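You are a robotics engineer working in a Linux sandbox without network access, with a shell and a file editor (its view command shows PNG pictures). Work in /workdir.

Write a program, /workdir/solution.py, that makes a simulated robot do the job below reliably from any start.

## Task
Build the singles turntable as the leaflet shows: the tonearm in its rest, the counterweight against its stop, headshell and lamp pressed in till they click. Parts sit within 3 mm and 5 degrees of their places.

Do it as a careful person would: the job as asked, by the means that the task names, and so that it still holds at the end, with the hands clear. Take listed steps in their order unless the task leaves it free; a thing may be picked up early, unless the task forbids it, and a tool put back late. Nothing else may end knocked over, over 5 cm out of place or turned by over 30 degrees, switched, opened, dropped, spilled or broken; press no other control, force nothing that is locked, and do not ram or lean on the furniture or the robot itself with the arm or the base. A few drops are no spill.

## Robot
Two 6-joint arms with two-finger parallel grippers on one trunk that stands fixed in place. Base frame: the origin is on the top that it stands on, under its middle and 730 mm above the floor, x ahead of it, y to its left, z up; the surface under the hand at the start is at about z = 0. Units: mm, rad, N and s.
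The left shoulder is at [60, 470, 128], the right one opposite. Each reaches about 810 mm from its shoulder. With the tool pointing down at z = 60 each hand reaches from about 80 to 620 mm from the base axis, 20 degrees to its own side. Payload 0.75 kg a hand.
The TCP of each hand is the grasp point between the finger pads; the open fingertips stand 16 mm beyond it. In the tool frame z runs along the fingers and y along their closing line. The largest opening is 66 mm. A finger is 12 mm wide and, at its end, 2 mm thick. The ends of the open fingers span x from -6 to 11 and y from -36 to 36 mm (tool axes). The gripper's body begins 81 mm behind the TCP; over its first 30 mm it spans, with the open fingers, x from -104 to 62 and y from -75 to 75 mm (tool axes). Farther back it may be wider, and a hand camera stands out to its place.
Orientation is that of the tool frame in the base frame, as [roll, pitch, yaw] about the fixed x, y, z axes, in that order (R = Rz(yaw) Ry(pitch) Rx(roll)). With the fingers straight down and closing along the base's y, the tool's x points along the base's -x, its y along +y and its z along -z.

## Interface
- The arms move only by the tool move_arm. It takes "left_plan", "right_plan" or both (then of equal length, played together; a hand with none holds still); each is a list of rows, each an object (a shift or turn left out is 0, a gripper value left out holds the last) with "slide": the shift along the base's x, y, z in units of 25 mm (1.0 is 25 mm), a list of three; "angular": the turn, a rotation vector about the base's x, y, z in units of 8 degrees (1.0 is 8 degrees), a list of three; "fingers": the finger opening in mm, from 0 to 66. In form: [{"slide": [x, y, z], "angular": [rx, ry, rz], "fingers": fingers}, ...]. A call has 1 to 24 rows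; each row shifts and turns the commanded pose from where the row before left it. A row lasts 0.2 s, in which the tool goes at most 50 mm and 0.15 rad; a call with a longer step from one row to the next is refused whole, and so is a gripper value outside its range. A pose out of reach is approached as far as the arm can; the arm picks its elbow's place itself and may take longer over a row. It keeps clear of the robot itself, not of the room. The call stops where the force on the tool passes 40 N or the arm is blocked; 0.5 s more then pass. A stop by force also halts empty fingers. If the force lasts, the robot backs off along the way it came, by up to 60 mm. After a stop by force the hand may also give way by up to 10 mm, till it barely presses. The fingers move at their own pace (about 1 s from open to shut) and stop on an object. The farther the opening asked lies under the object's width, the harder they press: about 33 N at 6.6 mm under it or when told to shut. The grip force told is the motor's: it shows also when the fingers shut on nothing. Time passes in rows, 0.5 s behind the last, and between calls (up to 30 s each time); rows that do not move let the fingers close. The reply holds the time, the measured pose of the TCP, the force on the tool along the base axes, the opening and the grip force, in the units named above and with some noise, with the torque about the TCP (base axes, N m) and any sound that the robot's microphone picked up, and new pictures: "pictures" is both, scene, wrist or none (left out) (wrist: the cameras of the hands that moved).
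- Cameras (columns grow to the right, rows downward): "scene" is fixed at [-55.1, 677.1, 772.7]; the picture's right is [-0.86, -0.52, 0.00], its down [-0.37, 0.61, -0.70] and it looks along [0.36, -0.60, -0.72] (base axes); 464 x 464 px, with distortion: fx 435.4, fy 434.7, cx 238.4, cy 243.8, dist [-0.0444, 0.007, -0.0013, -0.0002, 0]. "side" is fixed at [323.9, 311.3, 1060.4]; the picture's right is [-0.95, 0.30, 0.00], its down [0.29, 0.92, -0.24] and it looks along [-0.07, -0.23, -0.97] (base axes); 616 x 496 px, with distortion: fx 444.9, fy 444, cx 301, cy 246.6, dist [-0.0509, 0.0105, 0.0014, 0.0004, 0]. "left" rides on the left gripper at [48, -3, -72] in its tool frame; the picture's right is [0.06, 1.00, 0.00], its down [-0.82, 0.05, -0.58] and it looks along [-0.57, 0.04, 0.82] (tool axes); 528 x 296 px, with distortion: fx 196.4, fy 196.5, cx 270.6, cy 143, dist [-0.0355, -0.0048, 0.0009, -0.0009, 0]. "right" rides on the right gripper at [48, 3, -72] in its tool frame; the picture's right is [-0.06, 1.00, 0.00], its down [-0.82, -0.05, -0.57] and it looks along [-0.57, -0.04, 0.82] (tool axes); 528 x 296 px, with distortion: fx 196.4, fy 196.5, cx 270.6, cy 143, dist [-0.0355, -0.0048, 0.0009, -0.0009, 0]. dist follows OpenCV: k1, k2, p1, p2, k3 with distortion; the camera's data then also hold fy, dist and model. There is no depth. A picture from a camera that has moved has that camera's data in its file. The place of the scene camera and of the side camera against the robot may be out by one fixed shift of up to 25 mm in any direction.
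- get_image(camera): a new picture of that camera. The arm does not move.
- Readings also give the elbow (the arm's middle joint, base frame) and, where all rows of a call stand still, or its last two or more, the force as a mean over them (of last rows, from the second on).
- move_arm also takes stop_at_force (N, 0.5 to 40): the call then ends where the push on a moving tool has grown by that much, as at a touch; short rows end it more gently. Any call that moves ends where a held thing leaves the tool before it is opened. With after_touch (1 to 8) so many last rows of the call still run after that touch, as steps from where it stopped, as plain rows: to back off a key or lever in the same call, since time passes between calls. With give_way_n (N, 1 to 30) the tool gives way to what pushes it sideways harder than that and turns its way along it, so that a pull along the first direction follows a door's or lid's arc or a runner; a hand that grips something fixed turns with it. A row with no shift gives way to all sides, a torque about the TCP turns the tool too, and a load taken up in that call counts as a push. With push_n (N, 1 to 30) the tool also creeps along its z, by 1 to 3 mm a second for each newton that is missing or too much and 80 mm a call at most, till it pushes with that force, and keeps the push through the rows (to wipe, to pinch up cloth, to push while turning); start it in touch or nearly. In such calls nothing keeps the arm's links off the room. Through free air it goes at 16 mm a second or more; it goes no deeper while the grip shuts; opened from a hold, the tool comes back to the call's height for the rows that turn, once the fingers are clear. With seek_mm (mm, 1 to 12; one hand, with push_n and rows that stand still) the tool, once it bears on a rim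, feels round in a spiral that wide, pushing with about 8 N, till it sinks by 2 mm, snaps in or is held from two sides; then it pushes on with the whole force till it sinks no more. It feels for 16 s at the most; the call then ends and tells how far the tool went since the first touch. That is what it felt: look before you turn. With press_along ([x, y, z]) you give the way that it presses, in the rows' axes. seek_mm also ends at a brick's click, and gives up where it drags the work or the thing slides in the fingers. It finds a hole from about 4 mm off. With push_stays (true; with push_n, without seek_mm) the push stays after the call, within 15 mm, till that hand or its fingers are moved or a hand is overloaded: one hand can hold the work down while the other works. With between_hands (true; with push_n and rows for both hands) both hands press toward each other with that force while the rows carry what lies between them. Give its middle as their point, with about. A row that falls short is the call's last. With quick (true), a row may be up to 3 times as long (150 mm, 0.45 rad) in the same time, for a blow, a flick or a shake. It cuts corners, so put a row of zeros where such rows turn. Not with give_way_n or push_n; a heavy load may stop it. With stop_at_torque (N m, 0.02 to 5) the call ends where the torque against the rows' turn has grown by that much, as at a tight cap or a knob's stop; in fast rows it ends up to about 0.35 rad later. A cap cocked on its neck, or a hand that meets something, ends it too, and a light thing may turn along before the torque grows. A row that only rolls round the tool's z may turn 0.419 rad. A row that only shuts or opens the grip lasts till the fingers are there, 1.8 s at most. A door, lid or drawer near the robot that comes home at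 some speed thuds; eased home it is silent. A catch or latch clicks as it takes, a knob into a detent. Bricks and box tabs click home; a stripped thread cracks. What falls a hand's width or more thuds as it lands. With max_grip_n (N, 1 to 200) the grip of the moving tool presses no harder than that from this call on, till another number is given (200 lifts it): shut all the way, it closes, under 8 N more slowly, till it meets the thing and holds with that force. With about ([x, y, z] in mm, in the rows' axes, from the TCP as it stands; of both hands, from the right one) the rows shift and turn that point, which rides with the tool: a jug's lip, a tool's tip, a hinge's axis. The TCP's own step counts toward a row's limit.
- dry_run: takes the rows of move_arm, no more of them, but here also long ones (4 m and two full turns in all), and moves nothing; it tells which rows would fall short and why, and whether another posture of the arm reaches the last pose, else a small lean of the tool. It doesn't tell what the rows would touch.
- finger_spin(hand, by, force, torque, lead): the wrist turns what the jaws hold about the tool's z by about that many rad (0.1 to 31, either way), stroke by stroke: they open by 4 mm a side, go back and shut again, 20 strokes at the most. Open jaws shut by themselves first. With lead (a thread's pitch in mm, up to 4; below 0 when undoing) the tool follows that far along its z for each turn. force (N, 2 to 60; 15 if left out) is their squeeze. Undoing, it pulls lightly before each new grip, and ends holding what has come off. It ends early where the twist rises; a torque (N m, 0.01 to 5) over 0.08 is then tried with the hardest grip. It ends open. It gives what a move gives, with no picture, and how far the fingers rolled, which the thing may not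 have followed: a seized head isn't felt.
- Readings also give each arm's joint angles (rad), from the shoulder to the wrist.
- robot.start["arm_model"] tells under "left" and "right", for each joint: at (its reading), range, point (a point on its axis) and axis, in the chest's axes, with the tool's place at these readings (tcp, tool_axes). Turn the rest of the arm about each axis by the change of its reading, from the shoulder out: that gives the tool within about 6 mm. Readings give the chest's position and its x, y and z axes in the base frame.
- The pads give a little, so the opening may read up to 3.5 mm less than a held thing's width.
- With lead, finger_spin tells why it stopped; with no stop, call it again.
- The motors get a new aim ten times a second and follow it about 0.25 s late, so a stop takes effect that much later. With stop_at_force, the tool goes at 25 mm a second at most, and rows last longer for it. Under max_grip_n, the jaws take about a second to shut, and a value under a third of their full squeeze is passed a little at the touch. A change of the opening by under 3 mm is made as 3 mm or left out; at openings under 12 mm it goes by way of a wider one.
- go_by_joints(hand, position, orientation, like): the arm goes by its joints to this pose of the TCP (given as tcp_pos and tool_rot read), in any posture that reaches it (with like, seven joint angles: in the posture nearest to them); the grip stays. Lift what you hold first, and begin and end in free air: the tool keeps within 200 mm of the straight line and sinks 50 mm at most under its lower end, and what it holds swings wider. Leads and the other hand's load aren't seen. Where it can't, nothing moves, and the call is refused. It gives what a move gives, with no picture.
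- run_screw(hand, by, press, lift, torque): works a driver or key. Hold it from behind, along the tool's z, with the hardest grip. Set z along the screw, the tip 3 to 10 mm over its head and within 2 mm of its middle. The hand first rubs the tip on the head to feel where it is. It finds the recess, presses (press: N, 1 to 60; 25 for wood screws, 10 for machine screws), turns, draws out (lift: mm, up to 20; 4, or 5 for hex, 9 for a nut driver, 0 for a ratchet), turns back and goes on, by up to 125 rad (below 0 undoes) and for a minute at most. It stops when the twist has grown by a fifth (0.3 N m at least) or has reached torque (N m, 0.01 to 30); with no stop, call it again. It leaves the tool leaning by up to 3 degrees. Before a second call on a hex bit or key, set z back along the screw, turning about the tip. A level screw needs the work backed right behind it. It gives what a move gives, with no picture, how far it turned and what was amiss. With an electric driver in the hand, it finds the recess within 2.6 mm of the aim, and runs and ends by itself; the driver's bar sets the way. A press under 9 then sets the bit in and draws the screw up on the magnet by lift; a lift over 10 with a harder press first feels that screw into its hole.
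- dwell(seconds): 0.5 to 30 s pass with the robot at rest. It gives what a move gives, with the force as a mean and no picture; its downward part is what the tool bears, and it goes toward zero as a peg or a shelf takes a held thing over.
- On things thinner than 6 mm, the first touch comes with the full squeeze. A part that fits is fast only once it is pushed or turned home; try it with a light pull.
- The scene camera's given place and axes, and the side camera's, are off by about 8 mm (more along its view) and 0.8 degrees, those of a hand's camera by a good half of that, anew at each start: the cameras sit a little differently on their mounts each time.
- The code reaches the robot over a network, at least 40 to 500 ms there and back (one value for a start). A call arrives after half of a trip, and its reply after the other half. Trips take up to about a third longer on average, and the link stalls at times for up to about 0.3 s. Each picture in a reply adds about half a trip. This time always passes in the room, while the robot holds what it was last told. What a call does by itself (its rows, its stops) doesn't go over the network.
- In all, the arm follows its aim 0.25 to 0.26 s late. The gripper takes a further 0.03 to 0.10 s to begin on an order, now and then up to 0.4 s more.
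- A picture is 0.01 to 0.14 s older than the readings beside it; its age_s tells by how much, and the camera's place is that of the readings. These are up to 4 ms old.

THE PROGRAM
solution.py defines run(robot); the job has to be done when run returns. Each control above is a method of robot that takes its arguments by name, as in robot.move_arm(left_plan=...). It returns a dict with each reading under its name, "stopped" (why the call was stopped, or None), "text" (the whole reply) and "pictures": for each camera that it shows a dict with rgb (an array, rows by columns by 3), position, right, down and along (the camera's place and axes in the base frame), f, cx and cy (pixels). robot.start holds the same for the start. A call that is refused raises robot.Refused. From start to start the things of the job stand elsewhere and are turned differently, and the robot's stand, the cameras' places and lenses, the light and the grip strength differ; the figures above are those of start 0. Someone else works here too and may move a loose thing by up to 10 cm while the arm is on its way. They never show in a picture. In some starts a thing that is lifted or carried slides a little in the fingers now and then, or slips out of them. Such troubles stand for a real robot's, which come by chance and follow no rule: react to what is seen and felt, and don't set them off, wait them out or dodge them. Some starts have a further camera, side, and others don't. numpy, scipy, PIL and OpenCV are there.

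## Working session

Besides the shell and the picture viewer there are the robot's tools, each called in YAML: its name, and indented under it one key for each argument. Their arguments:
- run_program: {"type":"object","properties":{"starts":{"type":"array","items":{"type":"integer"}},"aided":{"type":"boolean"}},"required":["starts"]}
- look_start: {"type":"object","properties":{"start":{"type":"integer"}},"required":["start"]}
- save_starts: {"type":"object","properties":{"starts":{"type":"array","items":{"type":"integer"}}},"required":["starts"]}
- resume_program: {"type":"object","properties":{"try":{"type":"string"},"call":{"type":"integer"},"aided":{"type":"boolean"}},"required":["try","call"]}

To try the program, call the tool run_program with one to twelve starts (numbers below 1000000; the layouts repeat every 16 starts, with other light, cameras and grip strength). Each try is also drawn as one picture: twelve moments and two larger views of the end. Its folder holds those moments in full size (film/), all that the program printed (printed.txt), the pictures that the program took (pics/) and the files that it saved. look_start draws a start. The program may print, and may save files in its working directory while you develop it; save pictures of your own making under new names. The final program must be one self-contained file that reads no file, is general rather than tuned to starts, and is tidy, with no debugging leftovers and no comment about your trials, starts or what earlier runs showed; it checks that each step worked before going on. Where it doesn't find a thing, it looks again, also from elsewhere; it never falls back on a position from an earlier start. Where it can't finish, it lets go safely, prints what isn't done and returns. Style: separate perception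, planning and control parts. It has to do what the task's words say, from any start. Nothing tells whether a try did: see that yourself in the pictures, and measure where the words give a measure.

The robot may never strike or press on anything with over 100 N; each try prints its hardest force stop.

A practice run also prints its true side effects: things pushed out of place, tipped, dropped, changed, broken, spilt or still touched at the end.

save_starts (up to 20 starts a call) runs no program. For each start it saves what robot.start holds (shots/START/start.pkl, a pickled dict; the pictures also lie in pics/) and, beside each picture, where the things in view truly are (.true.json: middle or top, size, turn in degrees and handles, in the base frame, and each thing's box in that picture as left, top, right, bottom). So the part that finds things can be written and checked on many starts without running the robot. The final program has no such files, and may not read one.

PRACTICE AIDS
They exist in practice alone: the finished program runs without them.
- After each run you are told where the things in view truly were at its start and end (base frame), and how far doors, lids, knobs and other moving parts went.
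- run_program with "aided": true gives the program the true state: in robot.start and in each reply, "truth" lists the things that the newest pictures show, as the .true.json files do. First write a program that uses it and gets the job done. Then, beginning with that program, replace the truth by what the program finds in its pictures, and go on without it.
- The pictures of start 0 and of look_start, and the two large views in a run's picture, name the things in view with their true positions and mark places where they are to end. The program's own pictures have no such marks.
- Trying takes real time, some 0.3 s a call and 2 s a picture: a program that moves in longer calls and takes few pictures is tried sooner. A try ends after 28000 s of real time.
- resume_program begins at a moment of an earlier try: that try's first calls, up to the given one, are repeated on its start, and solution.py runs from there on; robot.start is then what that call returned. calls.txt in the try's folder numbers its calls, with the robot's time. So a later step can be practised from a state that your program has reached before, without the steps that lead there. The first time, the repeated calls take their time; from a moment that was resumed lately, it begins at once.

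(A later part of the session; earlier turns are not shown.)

```bash
cd /workdir; sed -n 1640,2050p solution.py
```

```text
        body = GRIPPER, tool
        return height_over_table(*body) < 0 or any(gap_between(body, thing, 1) < 0 for thing in self.things.values())

    def reach(self, tool):
        """The angles for a pose of the tool and how awkward they are, or None."""
        angles = self.world.angles_for(self.hand, tool)
        room = self.linkage.room(angles)
        if room < 0.04:
            return None
        stretch = max(1.1 - angles[2] + self.linkage.crank, 0)
        strain = np.array([max(0.35 - room, 0) / 0.15, stretch / 0.4, angles[3] / 1.2, angles[5] / 4])
        trouble = sum(max(1 - tool.apart(pose, 100) / 90, 0) for pose in self.world.shunned[self.hand])
        return angles, strain @ strain + 6 * trouble

    # ---- stances

    def stance(self, name, grip, poses, away, under=np.inf):
        """The best stance at a part in any of some like poses; away is how the part moves there or from there."""
        options = []
        for tool in (pose @ grip.held.inv for pose in poses):
            reached = lean_cost(tool) < under and self.reach(tool)
            if reached:
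                options.append((lean_cost(tool) + reached[1], tool))
        best = None
        for (cost, tool), (spare, extra) in itertools.product(sorted(options, key=lambda pair: pair[0]), ((18, 0), (9, 1.5))):
            opening = min(grip.width + spare, WIDEST)
            if cost + extra < under:
                cost += extra + self._crowding(name, grip, tool, opening, away)
                if cost < under:
                    best, under = Stance(self.hand, grip, tool, opening, cost), cost
        return best

    def _crowding(self, name, grip, tool, opening, away):
        """The cost of how near the hand comes to other things at a stance, and on its ways there and back."""
        if min(gap_between(part, (SHAPES[name], tool @ grip.held), 4)
               for part in finger_parts(tool, opening) + [(GRIPPER, tool)]) < 2 - self.leeway:
            return np.inf
        checks = [(tool, opening, 0.6), (tool, grip.width, 0.6), (backed(tool, 5), opening, 2),
                  (backed(tool, 20), opening, 3), (backed(tool, STANDOFF), opening, 4),
                  (tool.moved(away / 3), grip.width, 1.5), (tool.moved(away), grip.width, 3)]
        cost = 0
        for pose, gap, least in checks:
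            reached = self.reach(pose)
            clear = self.clearance(reached[0], gap, without=[name], enough=least + 4) if reached else -9
            if clear < least - self.leeway:
                return np.inf
            cost = max(cost, 4 * (1 - (clear - least) / 4) ** 2)
        return cost

    def taking(self, name, grip, under=np.inf):
        pose = as_it_rests(name, self.world.pose(name))
        return self.stance(name, grip, [pose @ turn_ for turn_ in PARTS[name].alike], 45 * Z, under)

    def leaving(self, name, grip, under=np.inf):
        part, mate = PARTS[name], self.world.pose(PARTS[name].mate)
        return self.stance(name, grip, part.seats(mate), -(part.depth + 15) * mate.R @ part.way, under)

    def parking(self, name, grip, ups, under=np.inf, room=30, takers=HANDS):
        """A stance that lays a held part, with one of some directions up, on a free spot within a taker's reach."""
        shape = SHAPES[name]
        spots = [spot for spot in PARKING_SPOTS if np.linalg.norm(spot - self.linkage.base.t) < 680
                 and any(np.linalg.norm(spot - self.world.linkages[hand].base.t) < 635 for hand in takers)]
        for level in (Pose(swing(up, Z)) for up in ups):
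            fingers = finger_parts(level @ grip.held.inv, min(grip.width + 18, WIDEST))
            lift = max(-height_over_table(shape, level), *(2 - height_over_table(*finger) for finger in fingers))
            poses = [spin @ level.moved(lift * Z - level(shape.centre) * [1, 1, 0]) for spin in spins(30)]
            free = (self._free(name, [pose.moved(spot) for pose in poses], room) for spot in spots)
            for placed in itertools.islice(filter(None, free), 12 * (least_lean_cost(grip, poses) < under)):
                stance = self.stance(name, grip, placed, 45 * Z, under)
                if stance:
                    return stance
        return None

    def _free(self, name, poses, room):
        """Those of a part's poses that keep so far away from all else."""
        others = [thing for other, thing in self.things.items() if other != name] + [(MAST, Pose())]
        return [pose for pose in poses if all(gap_between((SHAPES[name], pose), other, room) >= room for other in others)]

    def poking(self, name):
        """The best stance with the shut fingertips on a part's button, or None."""
        pose, best = self.world.pose(name), None
        for compass, tilt in itertools.product(range(0, 360, 30), (0, 12)):
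            R = pointing(compass, tilt)
            tool = Pose(R, pose(PARTS[name].button) - R @ FINGERTIP)
            reached = [self.reach(backed(tool, back)) for back in (0, STANDOFF)]
            if all(reached) and all(self.clearance(each[0], 0, without=[name]) > 5 for each in reached):
                cost = reached[0][1] + tilt / 6
                if not best or cost < best.cost:
                    best = Stance(self.hand, None, tool, 0, cost)
        return best

    # ---- ways

    def route(self, start, goal, opening):
        """The postures to pass from start to goal through free air: as low as is safe, else by some detour."""
        ends = [(angles, self.clearance(angles, opening, self.load)) for angles in (start, goal)]

        def spare(stops, least):
            """The clearance on a way beyond what is wanted, which is less near the ends; exact only down to least."""
            found = np.inf
            for a, b in itertools.pairwise(stops):
                for angles in np.linspace(a, b, 2 + int(self._distance(a, b) / 20)):
                    wanted = min(15, *(clear - 1.5 + 0.2 * self._distance(angles, end) for end, clear in ends))
                    found = min(found, self.clearance(angles, opening, self.load) - wanted)
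                    if found < least:
                        return found
            return found

        far = bool(np.linalg.norm(self.linkage.pose(start).t - self.linkage.pose(goal).t) > 100)
        best, best_spare = None, -7
        for height in (0, 110, 140, 180, 230, 290, 350)[far:]:
            stops = [start, self._raised(start, height), self._raised(goal, height), goal]
            found = spare(stops, best_spare)
            if found >= 0:
                return stops[1:]
            if found > best_spare:
                best, best_spare = stops, found
        if best_spare < -3:
            best = self._detour(start, goal, lambda a, b: spare([a, b], -2) > -2) or best
        if not best:
            raise Unable("no clear way for the arm")
        return best[1:]

    def _detour(self, start, goal, is_clear):
        """A way found by growing random clear steps from both ends till they meet, with its corners cut; or None."""
        trees, anchors = ([[start]], [[goal]]), np.array([start, goal, home(self.world, self.hand)])
        for attempt in range(900):
            own, other = trees[attempt % 2], trees[1 - attempt % 2]
            target = RANDOM.dirichlet((0.4, 0.4, 0.3)) @ anchors + RANDOM.normal([0, -0.1, 0, 0, 0, 0], [0.25] * 5 + [0.6])
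            path = min(own, key=lambda path: self._distance(path[-1], target))
            step = path[-1] + (target - path[-1]) * min(RANDOM.uniform(30, 120) / self._distance(path[-1], target), 1)
            if self.linkage.room(step) > 0.04 and is_clear(step, path[-1]):
                own.append(path + [step])
                rest = min(other, key=lambda path: self._distance(path[-1], step))
                if is_clear(rest[-1], step):
                    return cut_corners((own[-1] + rest[::-1])[::1 if own is trees[0] else -1], is_clear)
        return None

    def _distance(self, a, b):
        return float(np.linalg.norm((a - b) * [450, 450, 400, 200, 200, 110]))

    def _raised(self, angles, height):
        """The posture that has the tool at least this high, drawn toward the shoulder where the arm falls short."""
        tool = self.linkage.pose(angles)
        rise = max(height - tool.t[2], 0)
        for share in (0, 0.3, 0.6, 1):
            inward = unit((self.linkage.base.t - tool.t) * [1, 1, 0]) * share * rise
            raised = self.linkage.solve(tool.moved(rise * Z + inward), angles)
            if self.linkage.room(raised) > 0:
                return raised
        return angles

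    def viewpoints(self, target, start, distance=70, earlier=(), without=(), along=Z):
        """Yield (cost, hand, angles) for views of a point, the best first: about along a line, and unlike earlier ones."""
        queue = []
        for compass, tilt, further in itertools.product(range(0, 360, 30), range(-45, 61, 15), (0, 40, 130)):
            tool = backed(Pose(pointing(compass, tilt), target), distance + further)
            reached = self.reach(tool)
            if reached:
                eye = tool(EYE)
                repeated = sum(max(1 - degrees_between(eye - target, other - target) / 45, 0) for other in earlier)
                cost = reached[1] + self._distance(start, reached[0]) / 200 + 8 * repeated + further / 15
                cost += 8 * (1 - abs(unit(eye - target) @ along)) + (tilt / 45) ** 2
                heapq.heappush(queue, (cost, tuple(reached[0]), tuple(eye)))
        things = [thing for name, thing in self.things.items() if name not in without] + self.robot
        things = [(shape.solids, pose) for shape, pose in things]
        spots = target + 10 * np.array([ORIGIN, X, -X, Y, -Y])
        while queue:
            cost, angles, eye = heapq.heappop(queue)
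            if not eye:
                yield cost, self.hand, np.array(angles)
            elif self.clearance(np.array(angles), WIDEST) >= 15:
                free = cast(things, np.array(eye), unit(spots - eye)).distance > np.linalg.norm(spots - eye, axis=1) - 12
                heapq.heappush(queue, (cost + 10 * (1 - free.mean()), angles, ()))


def cut_corners(stops, is_clear):
    """A way without the stops that it can do without."""
    if len(stops) < 3:
        return stops
    onward = next((index for index in range(len(stops) - 1, 1, -1) if is_clear(stops[0], stops[index])), 1)
    return stops[:1] + cut_corners(stops[onward:], is_clear)


def lean_cost(tool):
    """A tool works best pointing down."""
    lean = np.degrees(np.arccos(np.clip(-tool.R[2, 2], -1, 1)))
    return (lean / 22) ** 2 + (max(lean - 50, 0) / 8) ** 2 if lean < 80 else np.inf


def least_lean_cost(grip, poses):
    return min(lean_cost(pose @ grip.held.inv) for pose in poses)


def nearest_tool(poses, held, like):
    """The tool's pose for that one of a part's like poses which needs the least turn from an earlier choice."""
    return min((pose @ held.inv for pose in poses), key=lambda tool: np.linalg.norm(tool.R - like.R))


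@dataclass
class Handover:
    """The stances of two hands that meet in mid-air, and the cost of that and of seating the part after it."""
    giving: Stance
    taking: Stance
    cost: float


HANDING, PARKING, STRANDED = 12, 18, 50     # the costs of a handover, of a new grip from the table, and of neither


def seating_grips(world, name):
    """The grips that suit a part's seat, each after the least that it can cost there, the cheapest first."""
    seats = PARTS[name].seats(world.pose(PARTS[name].mate))
    bounds = [(grip.cost + least_lean_cost(grip, seats), grip) for grip in PARTS[name].grips]
    return sorted((pair for pair in bounds if pair[0] < MAKESHIFT), key=lambda pair: pair[0])


class Relay:
    """Plans how a part gets from a giver's grip into one that seats it: by way of the other hand, or of the table."""

    def __init__(self, world, name, giver, leeway=0.0):
        self.world, self.name, self.least, self.onward = world, name, 4 - leeway, {}
        self.giver, self.taker = (Planner(world, hand, leeway=leeway) for hand in (giver, OTHER[giver]))
        part, options = PARTS[name], seating_grips(world, name)
        self.seaters = [planner.hand for planner in (self.giver, self.taker)
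                        if any(planner.leaving(name, grip, 12) for _, grip in options[:24])]
        self.detour = np.inf
        if self.seaters == [giver]:
            self.back = Relay(world, name, OTHER[giver])
            self.detour = PARKING + 4 if any(self.back.parking(grip, 12) for _, grip in options[:2]) else np.inf
            options += [(HANDING + grip.cost - MAKESHIFT, grip) for grip in part.grips if grip.cost >= MAKESHIFT]
        self.options = [(bound, grip, grip.holding(grip.held @ turn_)) for bound, grip in options
                        for turn_ in part.alike[::2 if len(part.alike) > 4 else 1]]
        self.axes = np.array([turned.held.R[2] for _, _, turned in self.options]).reshape(-1, 3)
        self.probes = np.array([turned.held.inv(self._edges(turned.width)) for _, _, turned in self.options])

    def parking(self, grip, under):
        """The giver's stance to lay the part ready for a hand that can seat it, if that costs under so much."""
        return self.giver.parking(self.name, grip, PARTS[self.name].rests, under, takers=self.seaters)

    @staticmethod
    def _edges(width):
        """Points along the edges of the open and the shut fingers."""
        return np.vstack([pose(shape.solids[0].corners[:4] * (1 - share) + shape.solids[0].corners[4:] * share)
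                          for opening in (width, width + 12) for shape, pose in finger_parts(Pose(), opening)
                          for share in (0, 0.15, 0.35)])

    def handover(self, grip, under):
        """The best handover from a grip, if it costs under so much."""
        facing = np.flatnonzero(self.axes @ grip.held.R[2] < 0.25)
        if not len(facing):
            return None
        probes = grip.held(self.probes[facing])
        gaps = np.min([shape.distance(pose.inv(probes.reshape(-1, 3))).reshape(len(facing), -1).min(1)
                       for shape, pose in finger_parts(Pose(), grip.width)], 0)
        best, tries = None, 0
        bounds = np.array([self.options[index][0] for index in facing]) + HANDING + self._tightness(gaps)
        for bound, index in sorted(zip(bounds, facing)):
            if bound >= under or tries > (8 if best else 16):
                break
            least, second, turned = self.options[index]
            cost = HANDING + self._tightness(self._gap(grip, turned))
            if cost + least < under:
                cost += self._onward(second, least)
                meeting = cost < under and self._meeting(grip, turned, under - cost)
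                tries += cost < under or second.cost >= MAKESHIFT
                if meeting:
                    best = Handover(*meeting, cost + meeting[0].cost)
                    under = best.cost - 0.5
        return best

    def _tightness(self, gap):
        return np.where(gap < self.least, np.inf, (9 - np.minimum(gap, 9)) ** 2 / 8)

    def _onward(self, grip, least):
        """The cost of getting the part from one of the taker's grips to its seat."""
        if grip not in self.onward and grip.cost < MAKESHIFT:
            stance = self.taker.leaving(self.name, grip, 20)
            self.onward[grip] = grip.cost + stance.cost if stance else least + self.detour
        elif grip not in self.onward:
            handover = self.back.handover(grip, HANDING + 8)
            self.onward[grip] = least - HANDING + handover.cost if handover else np.inf
        return self.onward[grip]

    def _gap(self, first, second):
        """How near the two hands come to each other, as the one closes in and the other lets go."""
        def hand(grip, spare, back):
            tool = backed(grip.held.inv, back)
            return [(part, 0) for part in finger_parts(tool, min(grip.width + spare, WIDEST))] + [((GRIPPER, tool), 5)]

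        if min(gap_between(part, (SHAPES[self.name], Pose()), 4) for part, _ in hand(second, 12, 0)) < 2:
            return 0.0
        least = 9.0
        for one, other in (((0, 0), (12, 0)), ((0, 0), (0, 0)), ((12, 0), (0, 0)), ((0, 0), (12, 15)), ((12, 15), (0, 0))):
            for (a, margin), (b, more) in itertools.product(hand(first, *one), hand(second, *other)):
                if least > self.least:
                    least = min(least, gap_between(a, b, least + margin + more) - margin - more)
        return least

    def _meeting(self, first, second, under):
        """The stances of the giver and the taker at the handiest place to meet, or None."""
        giver, taker = self.giver, self.taker
        across = unit(first.held.R[2] - second.held.R[2])
        onward = unit(taker.linkage.base.t - giver.linkage.base.t)
        options = []
        for roll, yaw, x, z in itertools.product(range(0, 360, 30), (-25, 0, 25), (250, 340), (200, 280)):
            pose = Pose(turn(Z, yaw) @ turn(onward, roll) @ swing(across, onward), (x, 0, z))
            tools = [pose @ grip.held.inv for grip in (first, second)]
            reached = [max(tool.R[2, 2] for tool in tools) < 0.2 and each.reach(tool)
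                       for each, tool in zip((giver, taker), tools)]
            if all(reached):
                options.append((0.3 * (reached[0][1] + reached[1][1]) + (z - 200) / 200, tools, reached[0][0]))
        for cost, tools, angles in sorted(options, key=lambda option: option[0])[:8]:
            near = Planner(self.world, taker.hand, Posture(angles, first.width))
            ways = [taker.reach(backed(tools[1], back)) for back in (STANDOFF, 22, 0)]
            if (cost < under and all(ways) and giver.reach(backed(tools[0], STANDOFF))
                    and giver.clearance(angles, first.width, [(SHAPES[self.name], first.held)], [self.name]) >= 15
                    and all(near.clearance(way[0], second.width, (), [self.name], 3) >= 2 for way in ways)):
                return [Stance(each.hand, grip, tool, min(grip.width + 12, WIDEST), cost)
                        for each, grip, tool in zip((giver, taker), (first, second), tools)]
        return None


def choose_grip(world, name, leeway=0.0):
    """The best stance to take a part: to seat it with that hand, else with the other, else to lay it ready; or None."""
    part = PARTS[name]
    loose = [as_it_rests(name, world.pose(name)) @ turn_ for turn_ in part.alike]
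    seats = part.seats(world.pose(part.mate))
    planners = [Planner(world, hand, leeway=leeway) for hand in HANDS]
    bounds = [(grip.cost + least_lean_cost(grip, loose), least_lean_cost(grip, seats), grip) for grip in part.grips]
    best, under = None, 30.0
    for (first, last, grip), planner in itertools.product(sorted(bounds, key=lambda each: each[0] + each[1]), planners):
        take = (grip.cost < MAKESHIFT and first + last < under
                and planner.taking(name, grip, under - grip.cost - last))
        leave = take and planner.leaving(name, grip, under - grip.cost - take.cost)
        if leave:
            best, under = take, grip.cost + take.cost + leave.cost - 0.3
    if under < HANDING + 3:
        return best
    relays, found, under = {hand: Relay(world, name, hand, leeway) for hand in HANDS}, 0, under if best else np.inf
    for (first, _, grip), planner in itertools.product(sorted(bounds, key=lambda each: each[0]), planners):
        allowed = min(under - HANDING, 25)
        take = found < 4 and first < allowed and planner.taking(name, grip, allowed - grip.cost)
        if take:
            cost = grip.cost + take.cost
            onward = min(under - cost, STRANDED)
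            parked = relays[planner.hand].parking(grip, min(onward - PARKING, 12))
            onward = PARKING + parked.cost if parked else onward
            handover = relays[planner.hand].handover(grip, onward)
            if parked or handover or not best:
                best, under = take, cost + (handover.cost if handover else onward) - 1
                found += under < HANDING + PARKING
    return best


# ======================================================================================
# Control
# ======================================================================================

class Arms:
    """Both arms. Their joints are soft and stick, so each joint is aimed ahead of where it is to go."""

    # How far each joint trails its aim: at least, and per mm of the hand's lever about it.
    SAG = np.array([[0, 6.8, 0, 0, 0, 0], [0, -0.061, -0.025, -0.05, -0.05, 0]]) / 1000
    FRICTION = np.array([[3, 6.4, 8.5, 3, 4.6, 2.6], [0, 0.026, 0, 0, 0, 0]]) / 1000
    STIFFNESS = np.array([200, 300, 290, 80, 80, 30]) * 1000     # N mm per rad

    def __init__(self, robot):
        self.robot, start = robot, robot.start
        chest = Pose(np.transpose(start["chest axes"]), start["chest position"])
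        self.linkages = {hand: Linkage(start["arm_model"][hand], chest) for hand in HANDS}
        self.clicks, self.aims, self.ways = 0, {}, {}
        self.learnt = {hand: np.zeros((3, 6)) for hand in HANDS}
        self._read(start)
        self.mounts = {hand: self.told[hand].inv @ Picture(start["pictures"][hand]).told for hand in HANDS}
        for hand in HANDS:
            self.relax(hand)

    def _read(self, reply):
        self.reply, self.postures, self.told = reply, {}, {}
        self.clicks += any(sound in str(reply.get("heard")) for sound in ("snap", "click"))
        for hand, linkage in self.linkages.items():
            self.told[hand] = Pose(Rotation.from_euler("xyz", reply[f"{hand}_tool_rot"]).as_matrix(),
                                   reply[f"{hand}_tcp_pos"])
            rough = linkage.angles(reply[f"{hand}_joint angles"])
            fine = linkage.solve(self.told[hand], rough)
            angles = fine if fine is not None and np.abs(fine - rough).max() < 0.05 else rough
            self.postures[hand] = Posture(angles, reply[f"{hand}_finger_gap"])

    def angles(self, hand):
        return self.postures[hand].angles

    def gap(self, hand):
        return self.postures[hand].gap

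    def bears(self, hand):
        """Whether a hand is held up by more than the friction in its joints."""
        return self.reply[f"{hand}_ft_force"][2] > 10

    def view(self, hand):
        return View(hand, Picture(self.robot.get_image(camera=hand)["pictures"][hand]), self.postures)

    def _lead(self, hand, angles, ways):
        """How far ahead each joint is aimed when it moves the given way: 1, -1, or 0 for rest."""
        points, axes, tool = self.linkages[hand].chain(angles)
        lever = np.cross(tool(-110 * Z) - points, axes)[:, 2]
        friction = self.FRICTION[0] + self.FRICTION[1] * np.abs(lever)
        return self.SAG[0] + self.SAG[1] * lever + ways * friction + self.learnt[hand][ways, range(6)]

    def relax(self, hand):
        """Aim an arm so that it rests where it is. This ends any push and makes its aim known again."""
```

```bash
cd /workdir; sed -n 2050,2420p solution.py
```

```text
        """Aim an arm so that it rests where it is. This ends any push and makes its aim known again."""
        self.ways[hand] = np.zeros(6, int)
        self.aims[hand] = self.angles(hand) + self._lead(hand, self.angles(hand), self.ways[hand])
        pose = self.linkages[hand].pose(self.aims[hand])
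        try:
            self._read(self.robot.go_by_joints(hand=hand, position=pose.t.tolist(),
                                               orientation=Rotation.from_matrix(pose.R).as_euler("xyz").tolist(),
                                               like=list(self.reply[f"{hand}_joint angles"])))
        except self.robot.Refused:
            self.aims[hand] = self.angles(hand)

    def _play(self, hand, rows, **options):
        """Play rows, and tell why they stopped early, if they did."""
        for first in range(0, len(rows), 24):
            try:
                self._read(self.robot.move_arm(**{f"{hand}_plan": rows[first:first + 24]}, **options))
                stopped = self.reply["stopped"] or "out of reach" in self.reply["text"] and "it fell short"
            except self.robot.Refused as refusal:
                stopped = str(refusal)
            if stopped:
                self.relax(hand)
                return stopped
        return None

    def _rows(self, hand, start, end, stride, eased=False):
        """Rows that take the aim from one posture to another, joint by joint in step."""
        for count in itertools.count(1):
            shares = np.r_[:count, count - np.array([0.5, 0.2, 0] if eased else [0])] / count
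            poses = [self.linkages[hand].pose(start + share * (end - start)) for share in shares]
            steps = np.array([a.step_to(b) for a, b in zip(poses, poses[1:])])
            if np.linalg.norm(steps.reshape(-1, 2, 3) / [[stride], [stride / 260]], axis=2).max() < 1:
                return [{"slide": (step[:3] / 25).tolist(), "angular": (np.degrees(step[3:]) / 8).tolist()}
                        for step in steps]

    def follow(self, hand, stops, stride, learn=False):
        """Pass through some postures by so many mm a row, and tell why the arm stopped early, if it did.

        Before a joint turns round, its aim crosses the friction band. With learn, the final miss corrects later aims.
        """
        last, ways, aim, rows = self.angles(hand), self.ways[hand], self.aims[hand], []
        for index, stop in enumerate(stops):
            onward = np.where(np.abs(stop - last) > 0.0015, np.sign(stop - last), ways).astype(int)
            if (onward != ways).any():
                ready = aim + 0.85 * (self._lead(hand, last, onward) - self._lead(hand, last, ways))
                rows += self._rows(hand, aim, ready, 20)
                aim = ready
            end = stop + self._lead(hand, stop, onward)
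            rows += self._rows(hand, aim, end, stride, index == len(stops) - 1)
            last, ways, aim = stop, onward, end
        self.aims[hand], self.ways[hand] = aim, ways
        stopped = self._play(hand, rows)
        if learn and not stopped and not self.bears(hand):
            self.learnt[hand][ways, range(6)] += 0.6 * np.clip(last - self.angles(hand), -0.008, 0.008)
        elif stride > 25:
            self.learnt[hand] *= 0.5
        return stopped

    def fingers(self, hand, opening):
        self._play(hand, [{"fingers": float(opening)}, {}])

    def press(self, hand, way, force, reach):
        """Creep along a way, for about so many mm at most, till the tool pushes with the force."""
        if not self._play(hand, [{}] * min(7 + int(reach / 3), 24), push_n=force, press_along=way.tolist()):
            self.relax(hand)

    def push(self, hand, angles, force, point):
        """Aim at a posture and, beyond it, by as much as each joint gives when a point of the tool exerts a force."""
        points, axes, tool = self.linkages[hand].chain(angles)
        self.ways[hand] = np.zeros(6, int)
        aim = angles + self._lead(hand, angles, self.ways[hand]) + np.cross(axes, tool(point) - points) @ force / self.STIFFNESS
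        rows, self.aims[hand] = self._rows(hand, self.aims[hand], aim, 2.5), aim
        return self._play(hand, rows + [{}] * 3)


class Motion:
    """Moves the hands among the things, in the coordinates of the estimate."""

    BRISK, STEADY, SLOW = 30, 12, 4     # mm a row

    def __init__(self, arms, world):
        self.arms, self.world = arms, world
        self.grips, self.lost = {}, {}

    def tool(self, hand):
        return self.world.tool(hand, self.arms.angles(hand))

    def pose(self, name):
        """Where a thing is now, held or not."""
        parent = self.world.parent[name]
        return self.tool(parent) @ self.world.mean[name] if parent in HANDS else self.world.pose(name)

    def planner(self, hand):
        return Planner(self.world, hand, self.arms.postures[OTHER[hand]])

    def lose(self, name):
        """Strike a thing and its riders from the estimate, and note where to look for them first."""
        for each in reversed(self.world.family(name)):
            self.lost[each] = self.pose(each)(SHAPES[each].centre)
            self.world.forget(each)

    def check_load(self, hand):
        """Give up on a held part if the fingers have shut behind it."""
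        for name in self.world.children(hand):
            if self.arms.gap(hand) < self.grips[hand].least:
                self.lose(name)
                raise Unable(f"the {name} has slipped out of the fingers")

    def _follow(self, hand, stops, stride, learn=False):
        stopped = self.arms.follow(hand, stops, stride, learn)
        if stopped and self.world.children(hand):
            self.arms.fingers(hand, 0)
        self.check_load(hand)
        if not stopped and np.abs(self.arms.angles(hand) - stops[-1]).max() > 0.08:
            stopped = "it lagged far behind"
            self.arms.relax(hand)
        if stopped:
            self.world.shunned[hand].append(self.world.tool(hand, stops[-1]))
            raise Unable(f"the {hand} arm has not got to where it was sent ({stopped})")

    def travel(self, hand, goal):
        """Take an arm through free air to a posture; an idle other arm first goes home."""
        if not self.world.children(OTHER[hand]):
            self.go_home(OTHER[hand])
        self._travel(hand, goal)

    def go_home(self, hand):
        if np.abs(self.arms.angles(hand) - home(self.world, hand)).max() > 0.1:
            self._travel(hand, home(self.world, hand))

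    def _travel(self, hand, goal):
        if goal is None:
            raise Unable("a pose is out of reach")
        self._follow(hand, self.planner(hand).route(self.arms.angles(hand), goal, self.arms.gap(hand)), self.BRISK)

    def _line(self, hand, start, end):
        """The postures along a straight line, without the first."""
        count = 1 + int(np.linalg.norm(end.t - start.t) / 18)
        stops = [self.world.angles_for(hand, start.toward(end, (step + 1) / count), self.arms.angles(hand))
                 for step in range(count)]
        if any(stop is None for stop in stops):
            raise Unable("a pose is out of reach")
        return stops

    def slide(self, hand, tool, stride=STEADY):
        """Move a hand in a straight line."""
        self._follow(hand, self._line(hand, self.tool(hand), tool), stride)

    def back_off(self, hand):
        self.slide(hand, backed(self.tool(hand), STANDOFF))

    def move(self, hand, tool):
        """Move a hand straight to a pose that is near, and else by a planned way."""
        step = self.tool(hand).step_to(tool)
        if np.linalg.norm(step[:3]) < STANDOFF and np.linalg.norm(step[3:]) < 0.15:
            self.slide(hand, tool)
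        else:
            self.travel(hand, self.world.angles_for(hand, tool))

    def home_in(self, hand, goal, way, points, tolerance):
        """Bring a hand slowly along a way to a pose, again and again till some points of it miss by little.

        If it bears on something a few mm early, it is to go no farther than that.
        """
        tool, counted = goal, np.eye(3) - 0.5 * np.outer(way, way)
        for attempt in range(8):
            before = tool.moved(-7 * way)
            self._follow(hand, self._line(hand, self.tool(hand), before) + self._line(hand, before, tool), self.SLOW, True)
            if self.arms.bears(hand):
                self.arms.relax(hand)
                short = max((goal.t - self.tool(hand).t) @ way, 0)
                if short > 6:
                    break
                tool = goal.moved(-(short + 0.5) * way)
            miss = np.linalg.norm((self.tool(hand)(points) - tool(points)) @ counted, axis=1).max()
            if miss < tolerance * (1 + attempt / 4):
                return
        raise Unable(f"the {hand} hand does not come to rest where it should")

    def advance(self, hand, tool, way):
        """Slide a hand along a way to a pose in short steps, and stop pushing on where it falls behind."""
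        while True:
            left = max((tool.t - self.tool(hand).t) @ way - 8, 0)
            self.slide(hand, tool.moved(-left * way), self.SLOW)
            if not left or (tool.t - self.tool(hand).t) @ way > left + 3:
                return

    def shove(self, hand, line, way, point, forces):
        """Push along a way with growing forces till something clicks or gives way.

        The tool is kept on the line through a pose; the force acts at a point of the tool.
        """
        clicks, start = self.arms.clicks, self.tool(hand)(point) @ way
        for force in forces:
            depth = self.tool(hand)(point) @ way
            angles = self.world.angles_for(hand, line.moved(way * (depth - line(point) @ way)), self.arms.angles(hand))
            if (angles is None or depth > start + 8 or self.arms.push(hand, angles, force * way, point)
                    or self.arms.clicks > clicks):
                break
        self.arms.relax(hand)


# ======================================================================================
# The job
# ======================================================================================

class Missing(Unable):
    """A thing was not found although the whole work area was searched."""


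class Askew(Unable):
    """A part does not lie in the fingers as it was thought to."""


class Scout:
    """Takes the hand cameras to where they are needed, and keeps the estimate true."""

    def __init__(self, motion):
        self.motion, self.arms, self.world = motion, motion.arms, motion.world
        self.support = {}

    def look(self, hand, without=()):
        """Take in a picture from where a hand is, and tell each thing's support in it."""
        self.motion.check_load(hand)
        for name in self.world.children(hand):
            self.world.loosen(name, 0.25)
        self.support = observe(self.world, self.arms.view(hand), without)
        return self.support

    def sweep(self):
        """Pictures of the whole work area from above; one with the fingers half shut shows where each camera sits."""
        views = []
        for hand, side in (("right", -1), ("left", 1)):
            for y, tilt, opening in ((540, 0, WIDEST), (380, 0, 25), (220, 0, WIDEST), (115, 15, WIDEST)):
                tool = Pose(pointing(-90 * side, tilt), (290, side * y, 260))
                self.motion.travel(hand, self.arms.linkages[hand].solve(tool))
                if abs(self.arms.gap(hand) - opening) > 5:
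                    self.arms.fingers(hand, opening)
                views.append(self.arms.view(hand))
                self.world.add_view(views[-1])
            calibrate(self.world, hand, [view for view in views if view.hand == hand])
        return views

    def survey(self):
        """Find the things from above. Of one that is seen only dimly, the likeliest spot is noted."""
        world, views = self.world, self.sweep()
        for name in ("plinth", "board", "leaflet", "platter", "hub", "adapter", "lamp"):
            if name in world.parent:
                continue
            found = sight(world, name, views, rounds=FAR if name in UPRIGHT else FAR[1:] if name == "platter" else NEAR)
            if found and found[0].sound:
                world.adopt(found[0].world)
                if name == "board":
                    for part, cradle in CRADLES.items():
                        world.put(part, world.pose("board") @ cradle, TUMBLING, share=0.4)
                    world.fit(views, list(CRADLES))
            elif found:
                self.motion.lost[name] = found[0].world.centre(name)

    def look_at(self, target, distance, without=(), earlier=(), hands=HANDS):
        """A view of a spot, from another side than some earlier views; None where no idle hand gets there."""
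        for hand in filter(self.world.children, HANDS):
            self.motion.go_home(hand)
        eyes = [self.world.camera(view).t for view in earlier]
        options = [Planner(self.world, hand).viewpoints(target, self.arms.angles(hand), distance, eyes, without)
                   for hand in hands if not self.world.children(hand)]
        return self._look_from(heapq.merge(*options, key=lambda option: option[0]), without)

    def _look_from(self, viewpoints, without=()):
        for _, hand, angles in itertools.islice(viewpoints, 5):
            with suppress(Unable):
                self.motion.travel(hand, angles)
                if self.arms.gap(hand) < 45:
                    self.arms.fingers(hand, WIDEST)
                self.look(hand, without)
                return self.world.views[-1]
        return None

    def look_around(self, target, without=(), distance=70):
        first = self.look_at(target, distance, without)
        second = first and self.look_at(target, distance, without, [first], [first.hand])
        return [view for view in (first, second) if view]

    def look_across(self, name):
        """Have the idle hand look at a held part along the line on which the fingers close, if it gets there."""
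        holder = self.world.parent[name]
        hand, target = OTHER[holder], self.motion.pose(name)(PARTS[name].guides).mean(0)
        self.world.loosen(name, 0.6)
        self._look_from(self.motion.planner(hand).viewpoints(target, self.arms.angles(hand), without=[name],
                                                             along=self.motion.tool(holder).R[:, 1]))
        self.motion.go_home(hand)

    def locate(self, name):
        """Find a thing's pose from close by. Where it is not at its last place, search ever further from there."""
        world = self.world
        last = world.centre(name) if name in world.parent else self.motion.lost.get(name, np.array([300, -200, 0]))
        if self._examine(name, last):
            return
        if not world.children(name):
            world.forget(name)
        spots = sorted(SEARCH_SPOTS, key=lambda spot: np.linalg.norm(spot[:2] - last[:2]))
        for first in range(0, len(spots), 3):
            world.drop_views()
            views = [view for view in (self.look_at(spot, 170, [name]) for spot in spots[first:first + 3]) if view]
            found = views and sight(world, name, views)
            if found and found[0].promising and self._examine(name, found[0].world.centre(name)):
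                return
        raise Missing(f"the {name} is nowhere to be seen")

    def _examine(self, name, spot):
        """Look for a thing at a spot and, if it seems to be nearby, there; tell whether it was found."""
        world = self.world
        for _ in range(3):
            world.drop_views()
            views = self.look_around(np.r_[spot[:2], np.clip(spot[2], 10, 110)], [name], 200 if name in UPRIGHT else 70)
            found = views and sight(world, name, views, spot, 140, FAR if name in UPRIGHT else NEAR)
            if not found or not found[0].promising:
                return False
            spot, last = found[0].world.centre(name), spot
            if np.linalg.norm((spot - last)[:2]) < 30:
                best = self._make_sure(name, views, found)
                if best.sound:
                    world.adopt(best.world)
                return best.sound
        return False

    def _make_sure(self, name, views, found):
        """Add views from further sides while it is in doubt which way round a part lies; return the best sighting."""
        while len(views) < 4 and is_in_doubt(name, found):
            spot = found[0].world.centre(name)
            view = self.look_at(spot, 70, [name], views, [views[0].hand])
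            if not view:
                break
            views = views + [view]
            found = sight(self.world, name, views, spot, 40, known=[found[0].world.pose(name)])
        return found[0]


class Job:
    """The steps of the leaflet, each checked before the next."""

    TRIES = 12
    POKES = (8, 12, 16, 20, 25, 30)
    TAPS = (0, 180, 90, 270, 45, 225, 135, 315, 0, 180)     # the directions, in degrees, in which to feel for a hole

    def __init__(self, robot):
        self.arms = Arms(robot)
        self.world = World(self.arms.linkages, self.arms.mounts)
        self.motion = Motion(self.arms, self.world)
        self.scout = Scout(self.motion)
        self.seated, self.clicked, self.failures = set(), set(), dict.fromkeys(PARTS, 0)

    def holder(self, name):
        return self.world.parent.get(name) if self.world.parent.get(name) in HANDS else None

    def way(self, name):
        return self.world.pose(PARTS[name].mate).R @ PARTS[name].way

    def misfit(self, name):
        return PARTS[name].misfit(self.world.pose(PARTS[name].mate), self.motion.pose(name))

    # ---- taking

    def grasp(self, name, stance):
        """Close in on a part by sight and shut the fingers on it. Returns its pose in the tool's frame."""
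        motion, arms, hand, grip = self.motion, self.arms, stance.hand, stance.grip
        planned = stance.tool
        for standoff in (STANDOFF, 22):
            motion.move(hand, backed(stance.tool, standoff))
            if abs(arms.gap(hand) - stance.opening) > 2:
                arms.fingers(hand, stance.opening)
            support = self.scout.look(hand)[name]
```

```bash
cd /workdir; sed -n 2420,2762p solution.py
```

```text
            support = self.scout.look(hand)[name]
            pose = motion.pose(name) if self.holder(name) else as_it_rests(name, motion.pose(name))
            stance.tool = nearest_tool([pose @ turn_ for turn_ in PARTS[name].alike], grip.held, stance.tool)
            if support.denies or stance.tool.apart(planned) > (25 if self.holder(name) else 10):
                raise Unable(f"the {name} is no longer where it was")
        try:
            if motion.planner(hand).strikes(stance.tool):
                raise Unable(f"there is no room to take the {name} as planned")
            motion.home_in(hand, stance.tool, stance.tool.R[:, 2], grip.pads, 1.2)
            arms.fingers(hand, 0)
            if not grip.least < arms.gap(hand) < grip.width + 3:
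                raise Unable(f"the fingers have not got hold of the {name}")
        except Unable:
            self.world.shunned[hand].append(stance.tool)
            arms.fingers(hand, stance.opening)
            motion.back_off(hand)
            raise
        motion.grips[hand] = grip
        return grip.held.moved((motion.tool(hand).inv(stance.tool(grip.spot)) - grip.spot) * [1, 0, 1])

    def check_hold(self, name, hand):
        if self.scout.look(hand)[name].denies:
            raise Askew(f"the {name} does not lie in the fingers as it should")

    def take(self, name):
        """Take a part up from where it lies, or draw it off its mate if it is on that askew."""
        engaged = PARTS[name].has_entered(self.misfit(name))
        for rider in self.world.children(name):
            self.seated.discard(rider)
            self.motion.lose(rider)
        stance = choose_grip(self.world, name) or choose_grip(self.world, name, leeway=LEEWAY)
        if not stance:
            raise Unable(f"the {name} lies where no hand can take it")
        held = self.grasp(name, stance)
        board = self.scout.support.get("board")
        self.world.drop_views()
        self.world.hold(name, stance.hand, held)
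        self.clicked.discard(name)
        if engaged:
            self.withdraw(name)
        else:
            self.motion.slide(stance.hand, self.motion.tool(stance.hand).moved(45 * Z))
        self.check_hold(name, stance.hand)
        if board and board.share > 0.6 and self.scout.support["board"].denies:
            self.world.shunned[stance.hand].append(stance.tool)
            self.let_go(name, stance.opening)
            raise Unable(f"the board has come up with the {name}")

    def hand_over(self, name, handover):
        giver, taker = handover.giving.hand, handover.taking.hand
        self.motion.travel(giver, self.world.angles_for(giver, handover.giving.tool))
        self.world.drop_views()
        self.check_hold(name, giver)
        self.world.doubt(self.world.views[-1], spread(4, 1))
        held = self.grasp(name, handover.taking)
        self.arms.fingers(giver, handover.giving.opening)
        self.world.hold(name, taker, held)
        self.motion.back_off(giver)
        self.check_hold(name, taker)

    def grip(self, name):
        return self.motion.grips[self.holder(name)].holding(self.world.mean[name])

    def make_ready(self, name):
        """Change the hold on a part, in mid-air or by way of the table, till it can be seated. Returns that stance."""
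        for changes in range(5):
            hand, grip = self.holder(name), self.grip(name)
            stance = grip.cost < MAKESHIFT and Planner(self.world, hand, leeway=LEEWAY).leaving(name, grip, 35)
            cost = stance.cost - 5 * (1 + changes) if stance else STRANDED
            if cost < HANDING:
                return stance
            relay = Relay(self.world, name, hand, LEEWAY)
            parking = relay.parking(grip, min(cost - PARKING, 16))
            handover = relay.handover(grip, PARKING + parking.cost + 5 * changes if parking else cost)
            if handover:
                self.hand_over(name, handover)
            elif stance and not parking:
                return stance
            else:
                self.put_down(name, parking)
                self.scout.locate(name)
                self.take(name)
        raise Askew(f"the {name} cannot be seated as it is held")

    # ---- seating

    def seating_tool(self, name, stance):
        """Where a stance's tool has to be, by the newest estimate, for its part to sit."""
        return nearest_tool(PARTS[name].seats(self.world.pose(PARTS[name].mate)), self.world.mean[name], stance.tool)

    def present(self, name, stance):
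        """Bring a held part, by sight, in line with its seat and just short of its mate."""
        world, motion, part, hand = self.world, self.motion, PARTS[name], stance.hand
        planned = stance.tool

        def before(distance):
            stance.tool = self.seating_tool(name, stance)
            if stance.tool.apart(planned, 60) > 25:
                raise Unable(f"the {name} or its seat has shifted")
            return stance.tool.moved(-(part.depth + distance) * self.way(name))

        world.drop_views()
        for distance in (18, 9, 9, 9):
            aimed = before(distance)
            motion.move(hand, aimed)
            self.check_hold(name, hand)
            for thing in {"plinth", part.mate} - {"hub"}:
                if self.scout.support[thing].denies:
                    raise Unable(f"the {thing} is not where it was thought to be")
            if distance == 18 and (name == "lamp" or self.failures[name]):
                self.scout.look_across(name)
            if distance < 18 and aimed.apart(before(distance)) < 2:
                break
        self.line_up(name, stance.tool)

    def line_up(self, name, line):
        """Bring a held part to just short of its mate, on the line along which the tool would come to a pose."""
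        part, way = PARTS[name], self.way(name)
        self.motion.home_in(self.holder(name), line.moved(-(part.depth + 2) * way), way,
                            self.world.mean[name](part.guides), 0.7)

    def enter(self, name, line, reach):
        """Tap a lined-up part on its mate till it goes in, each time a little aside of where it has sunk deepest.

        A tap goes so many mm at most. Returns the line on which the part went in.
        """
        part, hand, way = PARTS[name], self.holder(name), self.way(name)
        aside, guides = 1.7 * unit(np.cross(way, line.R[:, 1])), self.world.mean[name](part.guides)
        best, least = line, np.inf
        for direction in (None, *self.TAPS):
            if direction is not None:
                self.check_hold(name, hand)
                if np.linalg.norm(self.world.mean[name](part.guides) - guides, axis=1).max() > 3:
                    raise Unable(f"the {name} has shifted in the fingers")
                line = best.moved(turn(way, direction) @ aside)
                self.line_up(name, line)
            self.arms.press(hand, way, 4, reach)
            misfit = self.misfit(name)
            if part.has_entered(misfit):
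                return line
            if misfit.short < least - 0.4:
                best, least = line, misfit.short
        raise Unable(f"the {name} has not found its way onto its seat")

    def insert(self, name, stance):
        """Ease a presented part onto its mate and push it home."""
        arms, part, hand, clicks = self.arms, PARTS[name], stance.hand, self.arms.clicks
        line = self.enter(name, stance.tool, part.depth + 4)
        if not (part.clicks and arms.clicks > clicks):
            self.check_entry(name, hand)
            self.motion.shove(hand, line, self.way(name), self.world.mean[name](part.guides[0]), part.forces)
        if part.clicks and arms.clicks > clicks:
            self.clicked.add(name)
        elif part.clicks and part.button is None:
            self.check_entry(name, hand)
            raise Unable(f"the {name} has not clicked")

    def glide(self, name, stance):
        """Slide a presented part along its mate, and leave it lightly pushed against its stop."""
        hand, way = stance.hand, self.way(name)
        self.enter(name, stance.tool, 12)
        for _ in range(5):
            self.motion.advance(hand, self.seating_tool(name, stance).moved(3 * way), way)
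            reached = self.misfit(name).short < 2
            self.check_entry(name, hand)
            if reached:
                return
        if self.misfit(name).short > 5:
            raise Unable(f"the {name} has stuck on its way")

    def look_after_touch(self, name, hand):
        """Look at a part and at all that a push on it may have shifted, and tell the part's support."""
        self.world.loosen("plinth", 0.1)
        if PARTS[name].mate != "plinth":
            self.world.loosen(PARTS[name].mate, 0.7)
        return self.scout.look(hand)[name]

    def check_entry(self, name, hand):
        self.world.loosen(name, 0.3)
        if self.look_after_touch(name, hand).denies or not PARTS[name].has_entered(self.misfit(name)):
            raise Unable(f"the {name} has not gone onto its seat")

    def withdraw(self, name):
        """Draw a held part back from its mate, if it is at that."""
        hand, misfit, depth = self.holder(name), self.misfit(name), PARTS[name].depth
        if misfit.aside < 30 and -30 < misfit.short < depth + 10:
            self.motion.slide(hand, self.motion.tool(hand).moved((misfit.short - depth - 14) * self.way(name)), Motion.SLOW)

    def settle(self, name, along=0):
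        """From now on, take a part to be on its seat, give or take so many mm along its way."""
        part = PARTS[name]
        pose = self.world.pose(part.mate).inv @ self.motion.pose(name)
        seat = part.nearest_seat(Pose(), pose)
        seat.R = swing(pose.R[:, 2], seat.R[:, 2]) @ pose.R
        self.world.put(name, seat, part.slack(along), part.mate, 0.7)

    def release(self, name, stance):
        self.settle(name, along=4)
        self.arms.fingers(stance.hand, stance.opening)
        self.world.drop_views()
        self.motion.back_off(stance.hand)
        self.check_seat(name, stance.hand)

    def check_seat(self, name, hand):
        if self.look_after_touch(name, hand).weak:
            raise Unable(f"the {name} does not seem to sit right")

    def poke(self, name):
        """Press a part that has entered its mate home with shut fingertips."""
        world, motion, part = self.world, self.motion, PARTS[name]
        stances = [stance for stance in (Planner(world, hand).poking(name) for hand in HANDS) if stance]
        if not stances:
            raise Unable(f"no hand can press on the {name}")
        stance = min(stances, key=lambda each: each.cost + 2 * (each.hand != world.views[-1].hand))
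        hand, way, clicks = stance.hand, self.way(name), self.arms.clicks

        def above(distance):
            return stance.tool.moved(world.pose(name)(part.button) - stance.tool(FINGERTIP) - distance * way)

        motion.move(hand, above(40))
        self.check_entry(name, hand)
        self.arms.fingers(hand, 0)
        motion.slide(hand, above(14))
        self.check_entry(name, hand)
        motion.home_in(hand, above(3), way, [FINGERTIP], 0.8)
        self.arms.press(hand, way, 3, 6)
        motion.shove(hand, motion.tool(hand), way, FINGERTIP, self.POKES)
        if self.arms.clicks > clicks:
            self.clicked.add(name)
            self.settle(name)
        motion.slide(hand, above(40))
        self.arms.fingers(hand, WIDEST)
        self.check_seat(name, hand)

    def sits(self, name):
        return self.misfit(name).none and (name in self.clicked or not PARTS[name].clicks)

    def fit(self, name):
        """One try at a step of the leaflet, from wherever the part is."""
        part = PARTS[name]
        for other in PARTS:
            if other != name and self.holder(other):
                self.put_down(other)
        if "plinth" not in self.world.parent or self.failures[name]:
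            self.scout.locate("plinth")
        if not self.holder(name):
            self.scout.locate(name)
            if not (self.sits(name) or part.button is not None and part.has_entered(self.misfit(name))):
                self.take(name)
        if self.holder(name):
            stance = self.make_ready(name)
            self.present(name, stance)
            (self.glide if part.glides else self.insert)(name, stance)
            self.release(name, stance)
        if part.button is not None and not self.sits(name):
            self.poke(name)
        if not self.sits(name):
            raise Unable(f"the {name} does not seem to sit right")
        self.settle(name)

    def put_down(self, name, stance=None):
        """Lay a held part on the table: as planned, else ready to be seated, else just as it hangs from the hand."""
        hand, grip = self.holder(name), self.grip(name)
        planner, hanging = Planner(self.world, hand, leeway=LEEWAY), [-grip.held.R[2]]
        stance = (stance or planner.parking(name, grip, PARTS[name].rests, 16, takers=[hand])
                  or planner.parking(name, grip, hanging, room=90) or planner.parking(name, grip, hanging, room=15))
        if not stance:
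            raise Unable(f"there is no room to put the {name} down")
        self.motion.move(hand, stance.tool.moved(25 * Z))
        self.let_go(name, stance.opening)

    def let_go(self, name, opening):
        """Lower a held part till it bears on what lies under it, and leave it there."""
        hand = self.holder(name)
        for _ in range(8):
            height = self.motion.tool(hand).t[2]
            self.arms.press(hand, -Z, 4, 30)
            if height - self.motion.tool(hand).t[2] < 35:
                break
        pose = self.motion.pose(name)
        self.arms.fingers(hand, opening)
        self.world.put(name, pose, TUMBLING)
        self.motion.back_off(hand)

    def review(self, name):
        """Look at a seated part once more, and open its step again unless it plainly sits."""
        self.world.drop_views()
        self.world.loosen("plinth", 0.2)
        self.world.loosen(name, 0.7)
        if self.scout.look_at(self.world.centre(name), 70) and (self.scout.support[name].weak or not self.sits(name)):
            self.seated.discard(name)

    # ---- the whole

    def attempt(self, step, *arguments):
        """Do a step, and return the trouble that it ran into, if any."""
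        try:
            step(*arguments)
        except Exception as trouble:
            print(f"Trouble: {trouble}.")
            return trouble
        return None

    def recover(self, name, trouble):
        """Clear up after a failed try at a step."""
        self.failures[name] += self.TRIES // 3 if isinstance(trouble, Missing) else 1
        if self.holder(name):
            self.attempt(self.withdraw, name)
        if self.holder(name) and (isinstance(trouble, Askew) or self.failures[name] % 3 == 0):
            self.attempt(self.put_down, name)
        if PARTS[name].mate == "tonearm":
            self.attempt(self.review, "tonearm")

    def open_steps(self):
        return [name for name in PARTS if name not in self.seated]

    def assemble(self):
        """Do the open steps in their order, till none is left or one has failed too often."""
        while self.open_steps() and self.failures[self.open_steps()[0]] < self.TRIES:
            name = self.open_steps()[0]
            trouble = self.attempt(self.fit, name)
            if trouble:
                self.recover(name, trouble)
            else:
                self.seated.add(name)

    def build(self):
        self.attempt(self.scout.survey)
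        self.assemble()
        if not self.open_steps():
            for name in list(PARTS)[:0:-1]:
                self.attempt(self.review, name)
            self.assemble()
        for hand in HANDS:
            for name in self.world.children(hand):
                if self.attempt(self.put_down, name) and self.holder(name):
                    self.attempt(self.let_go, name, min(self.arms.gap(hand) + 10, WIDEST))
            self.attempt(self.motion.go_home, hand)
        print("Not done: " + ", ".join(self.open_steps()) + "." if self.open_steps() else "The turntable is built.")


def run(robot):
    Job(robot).build()
```

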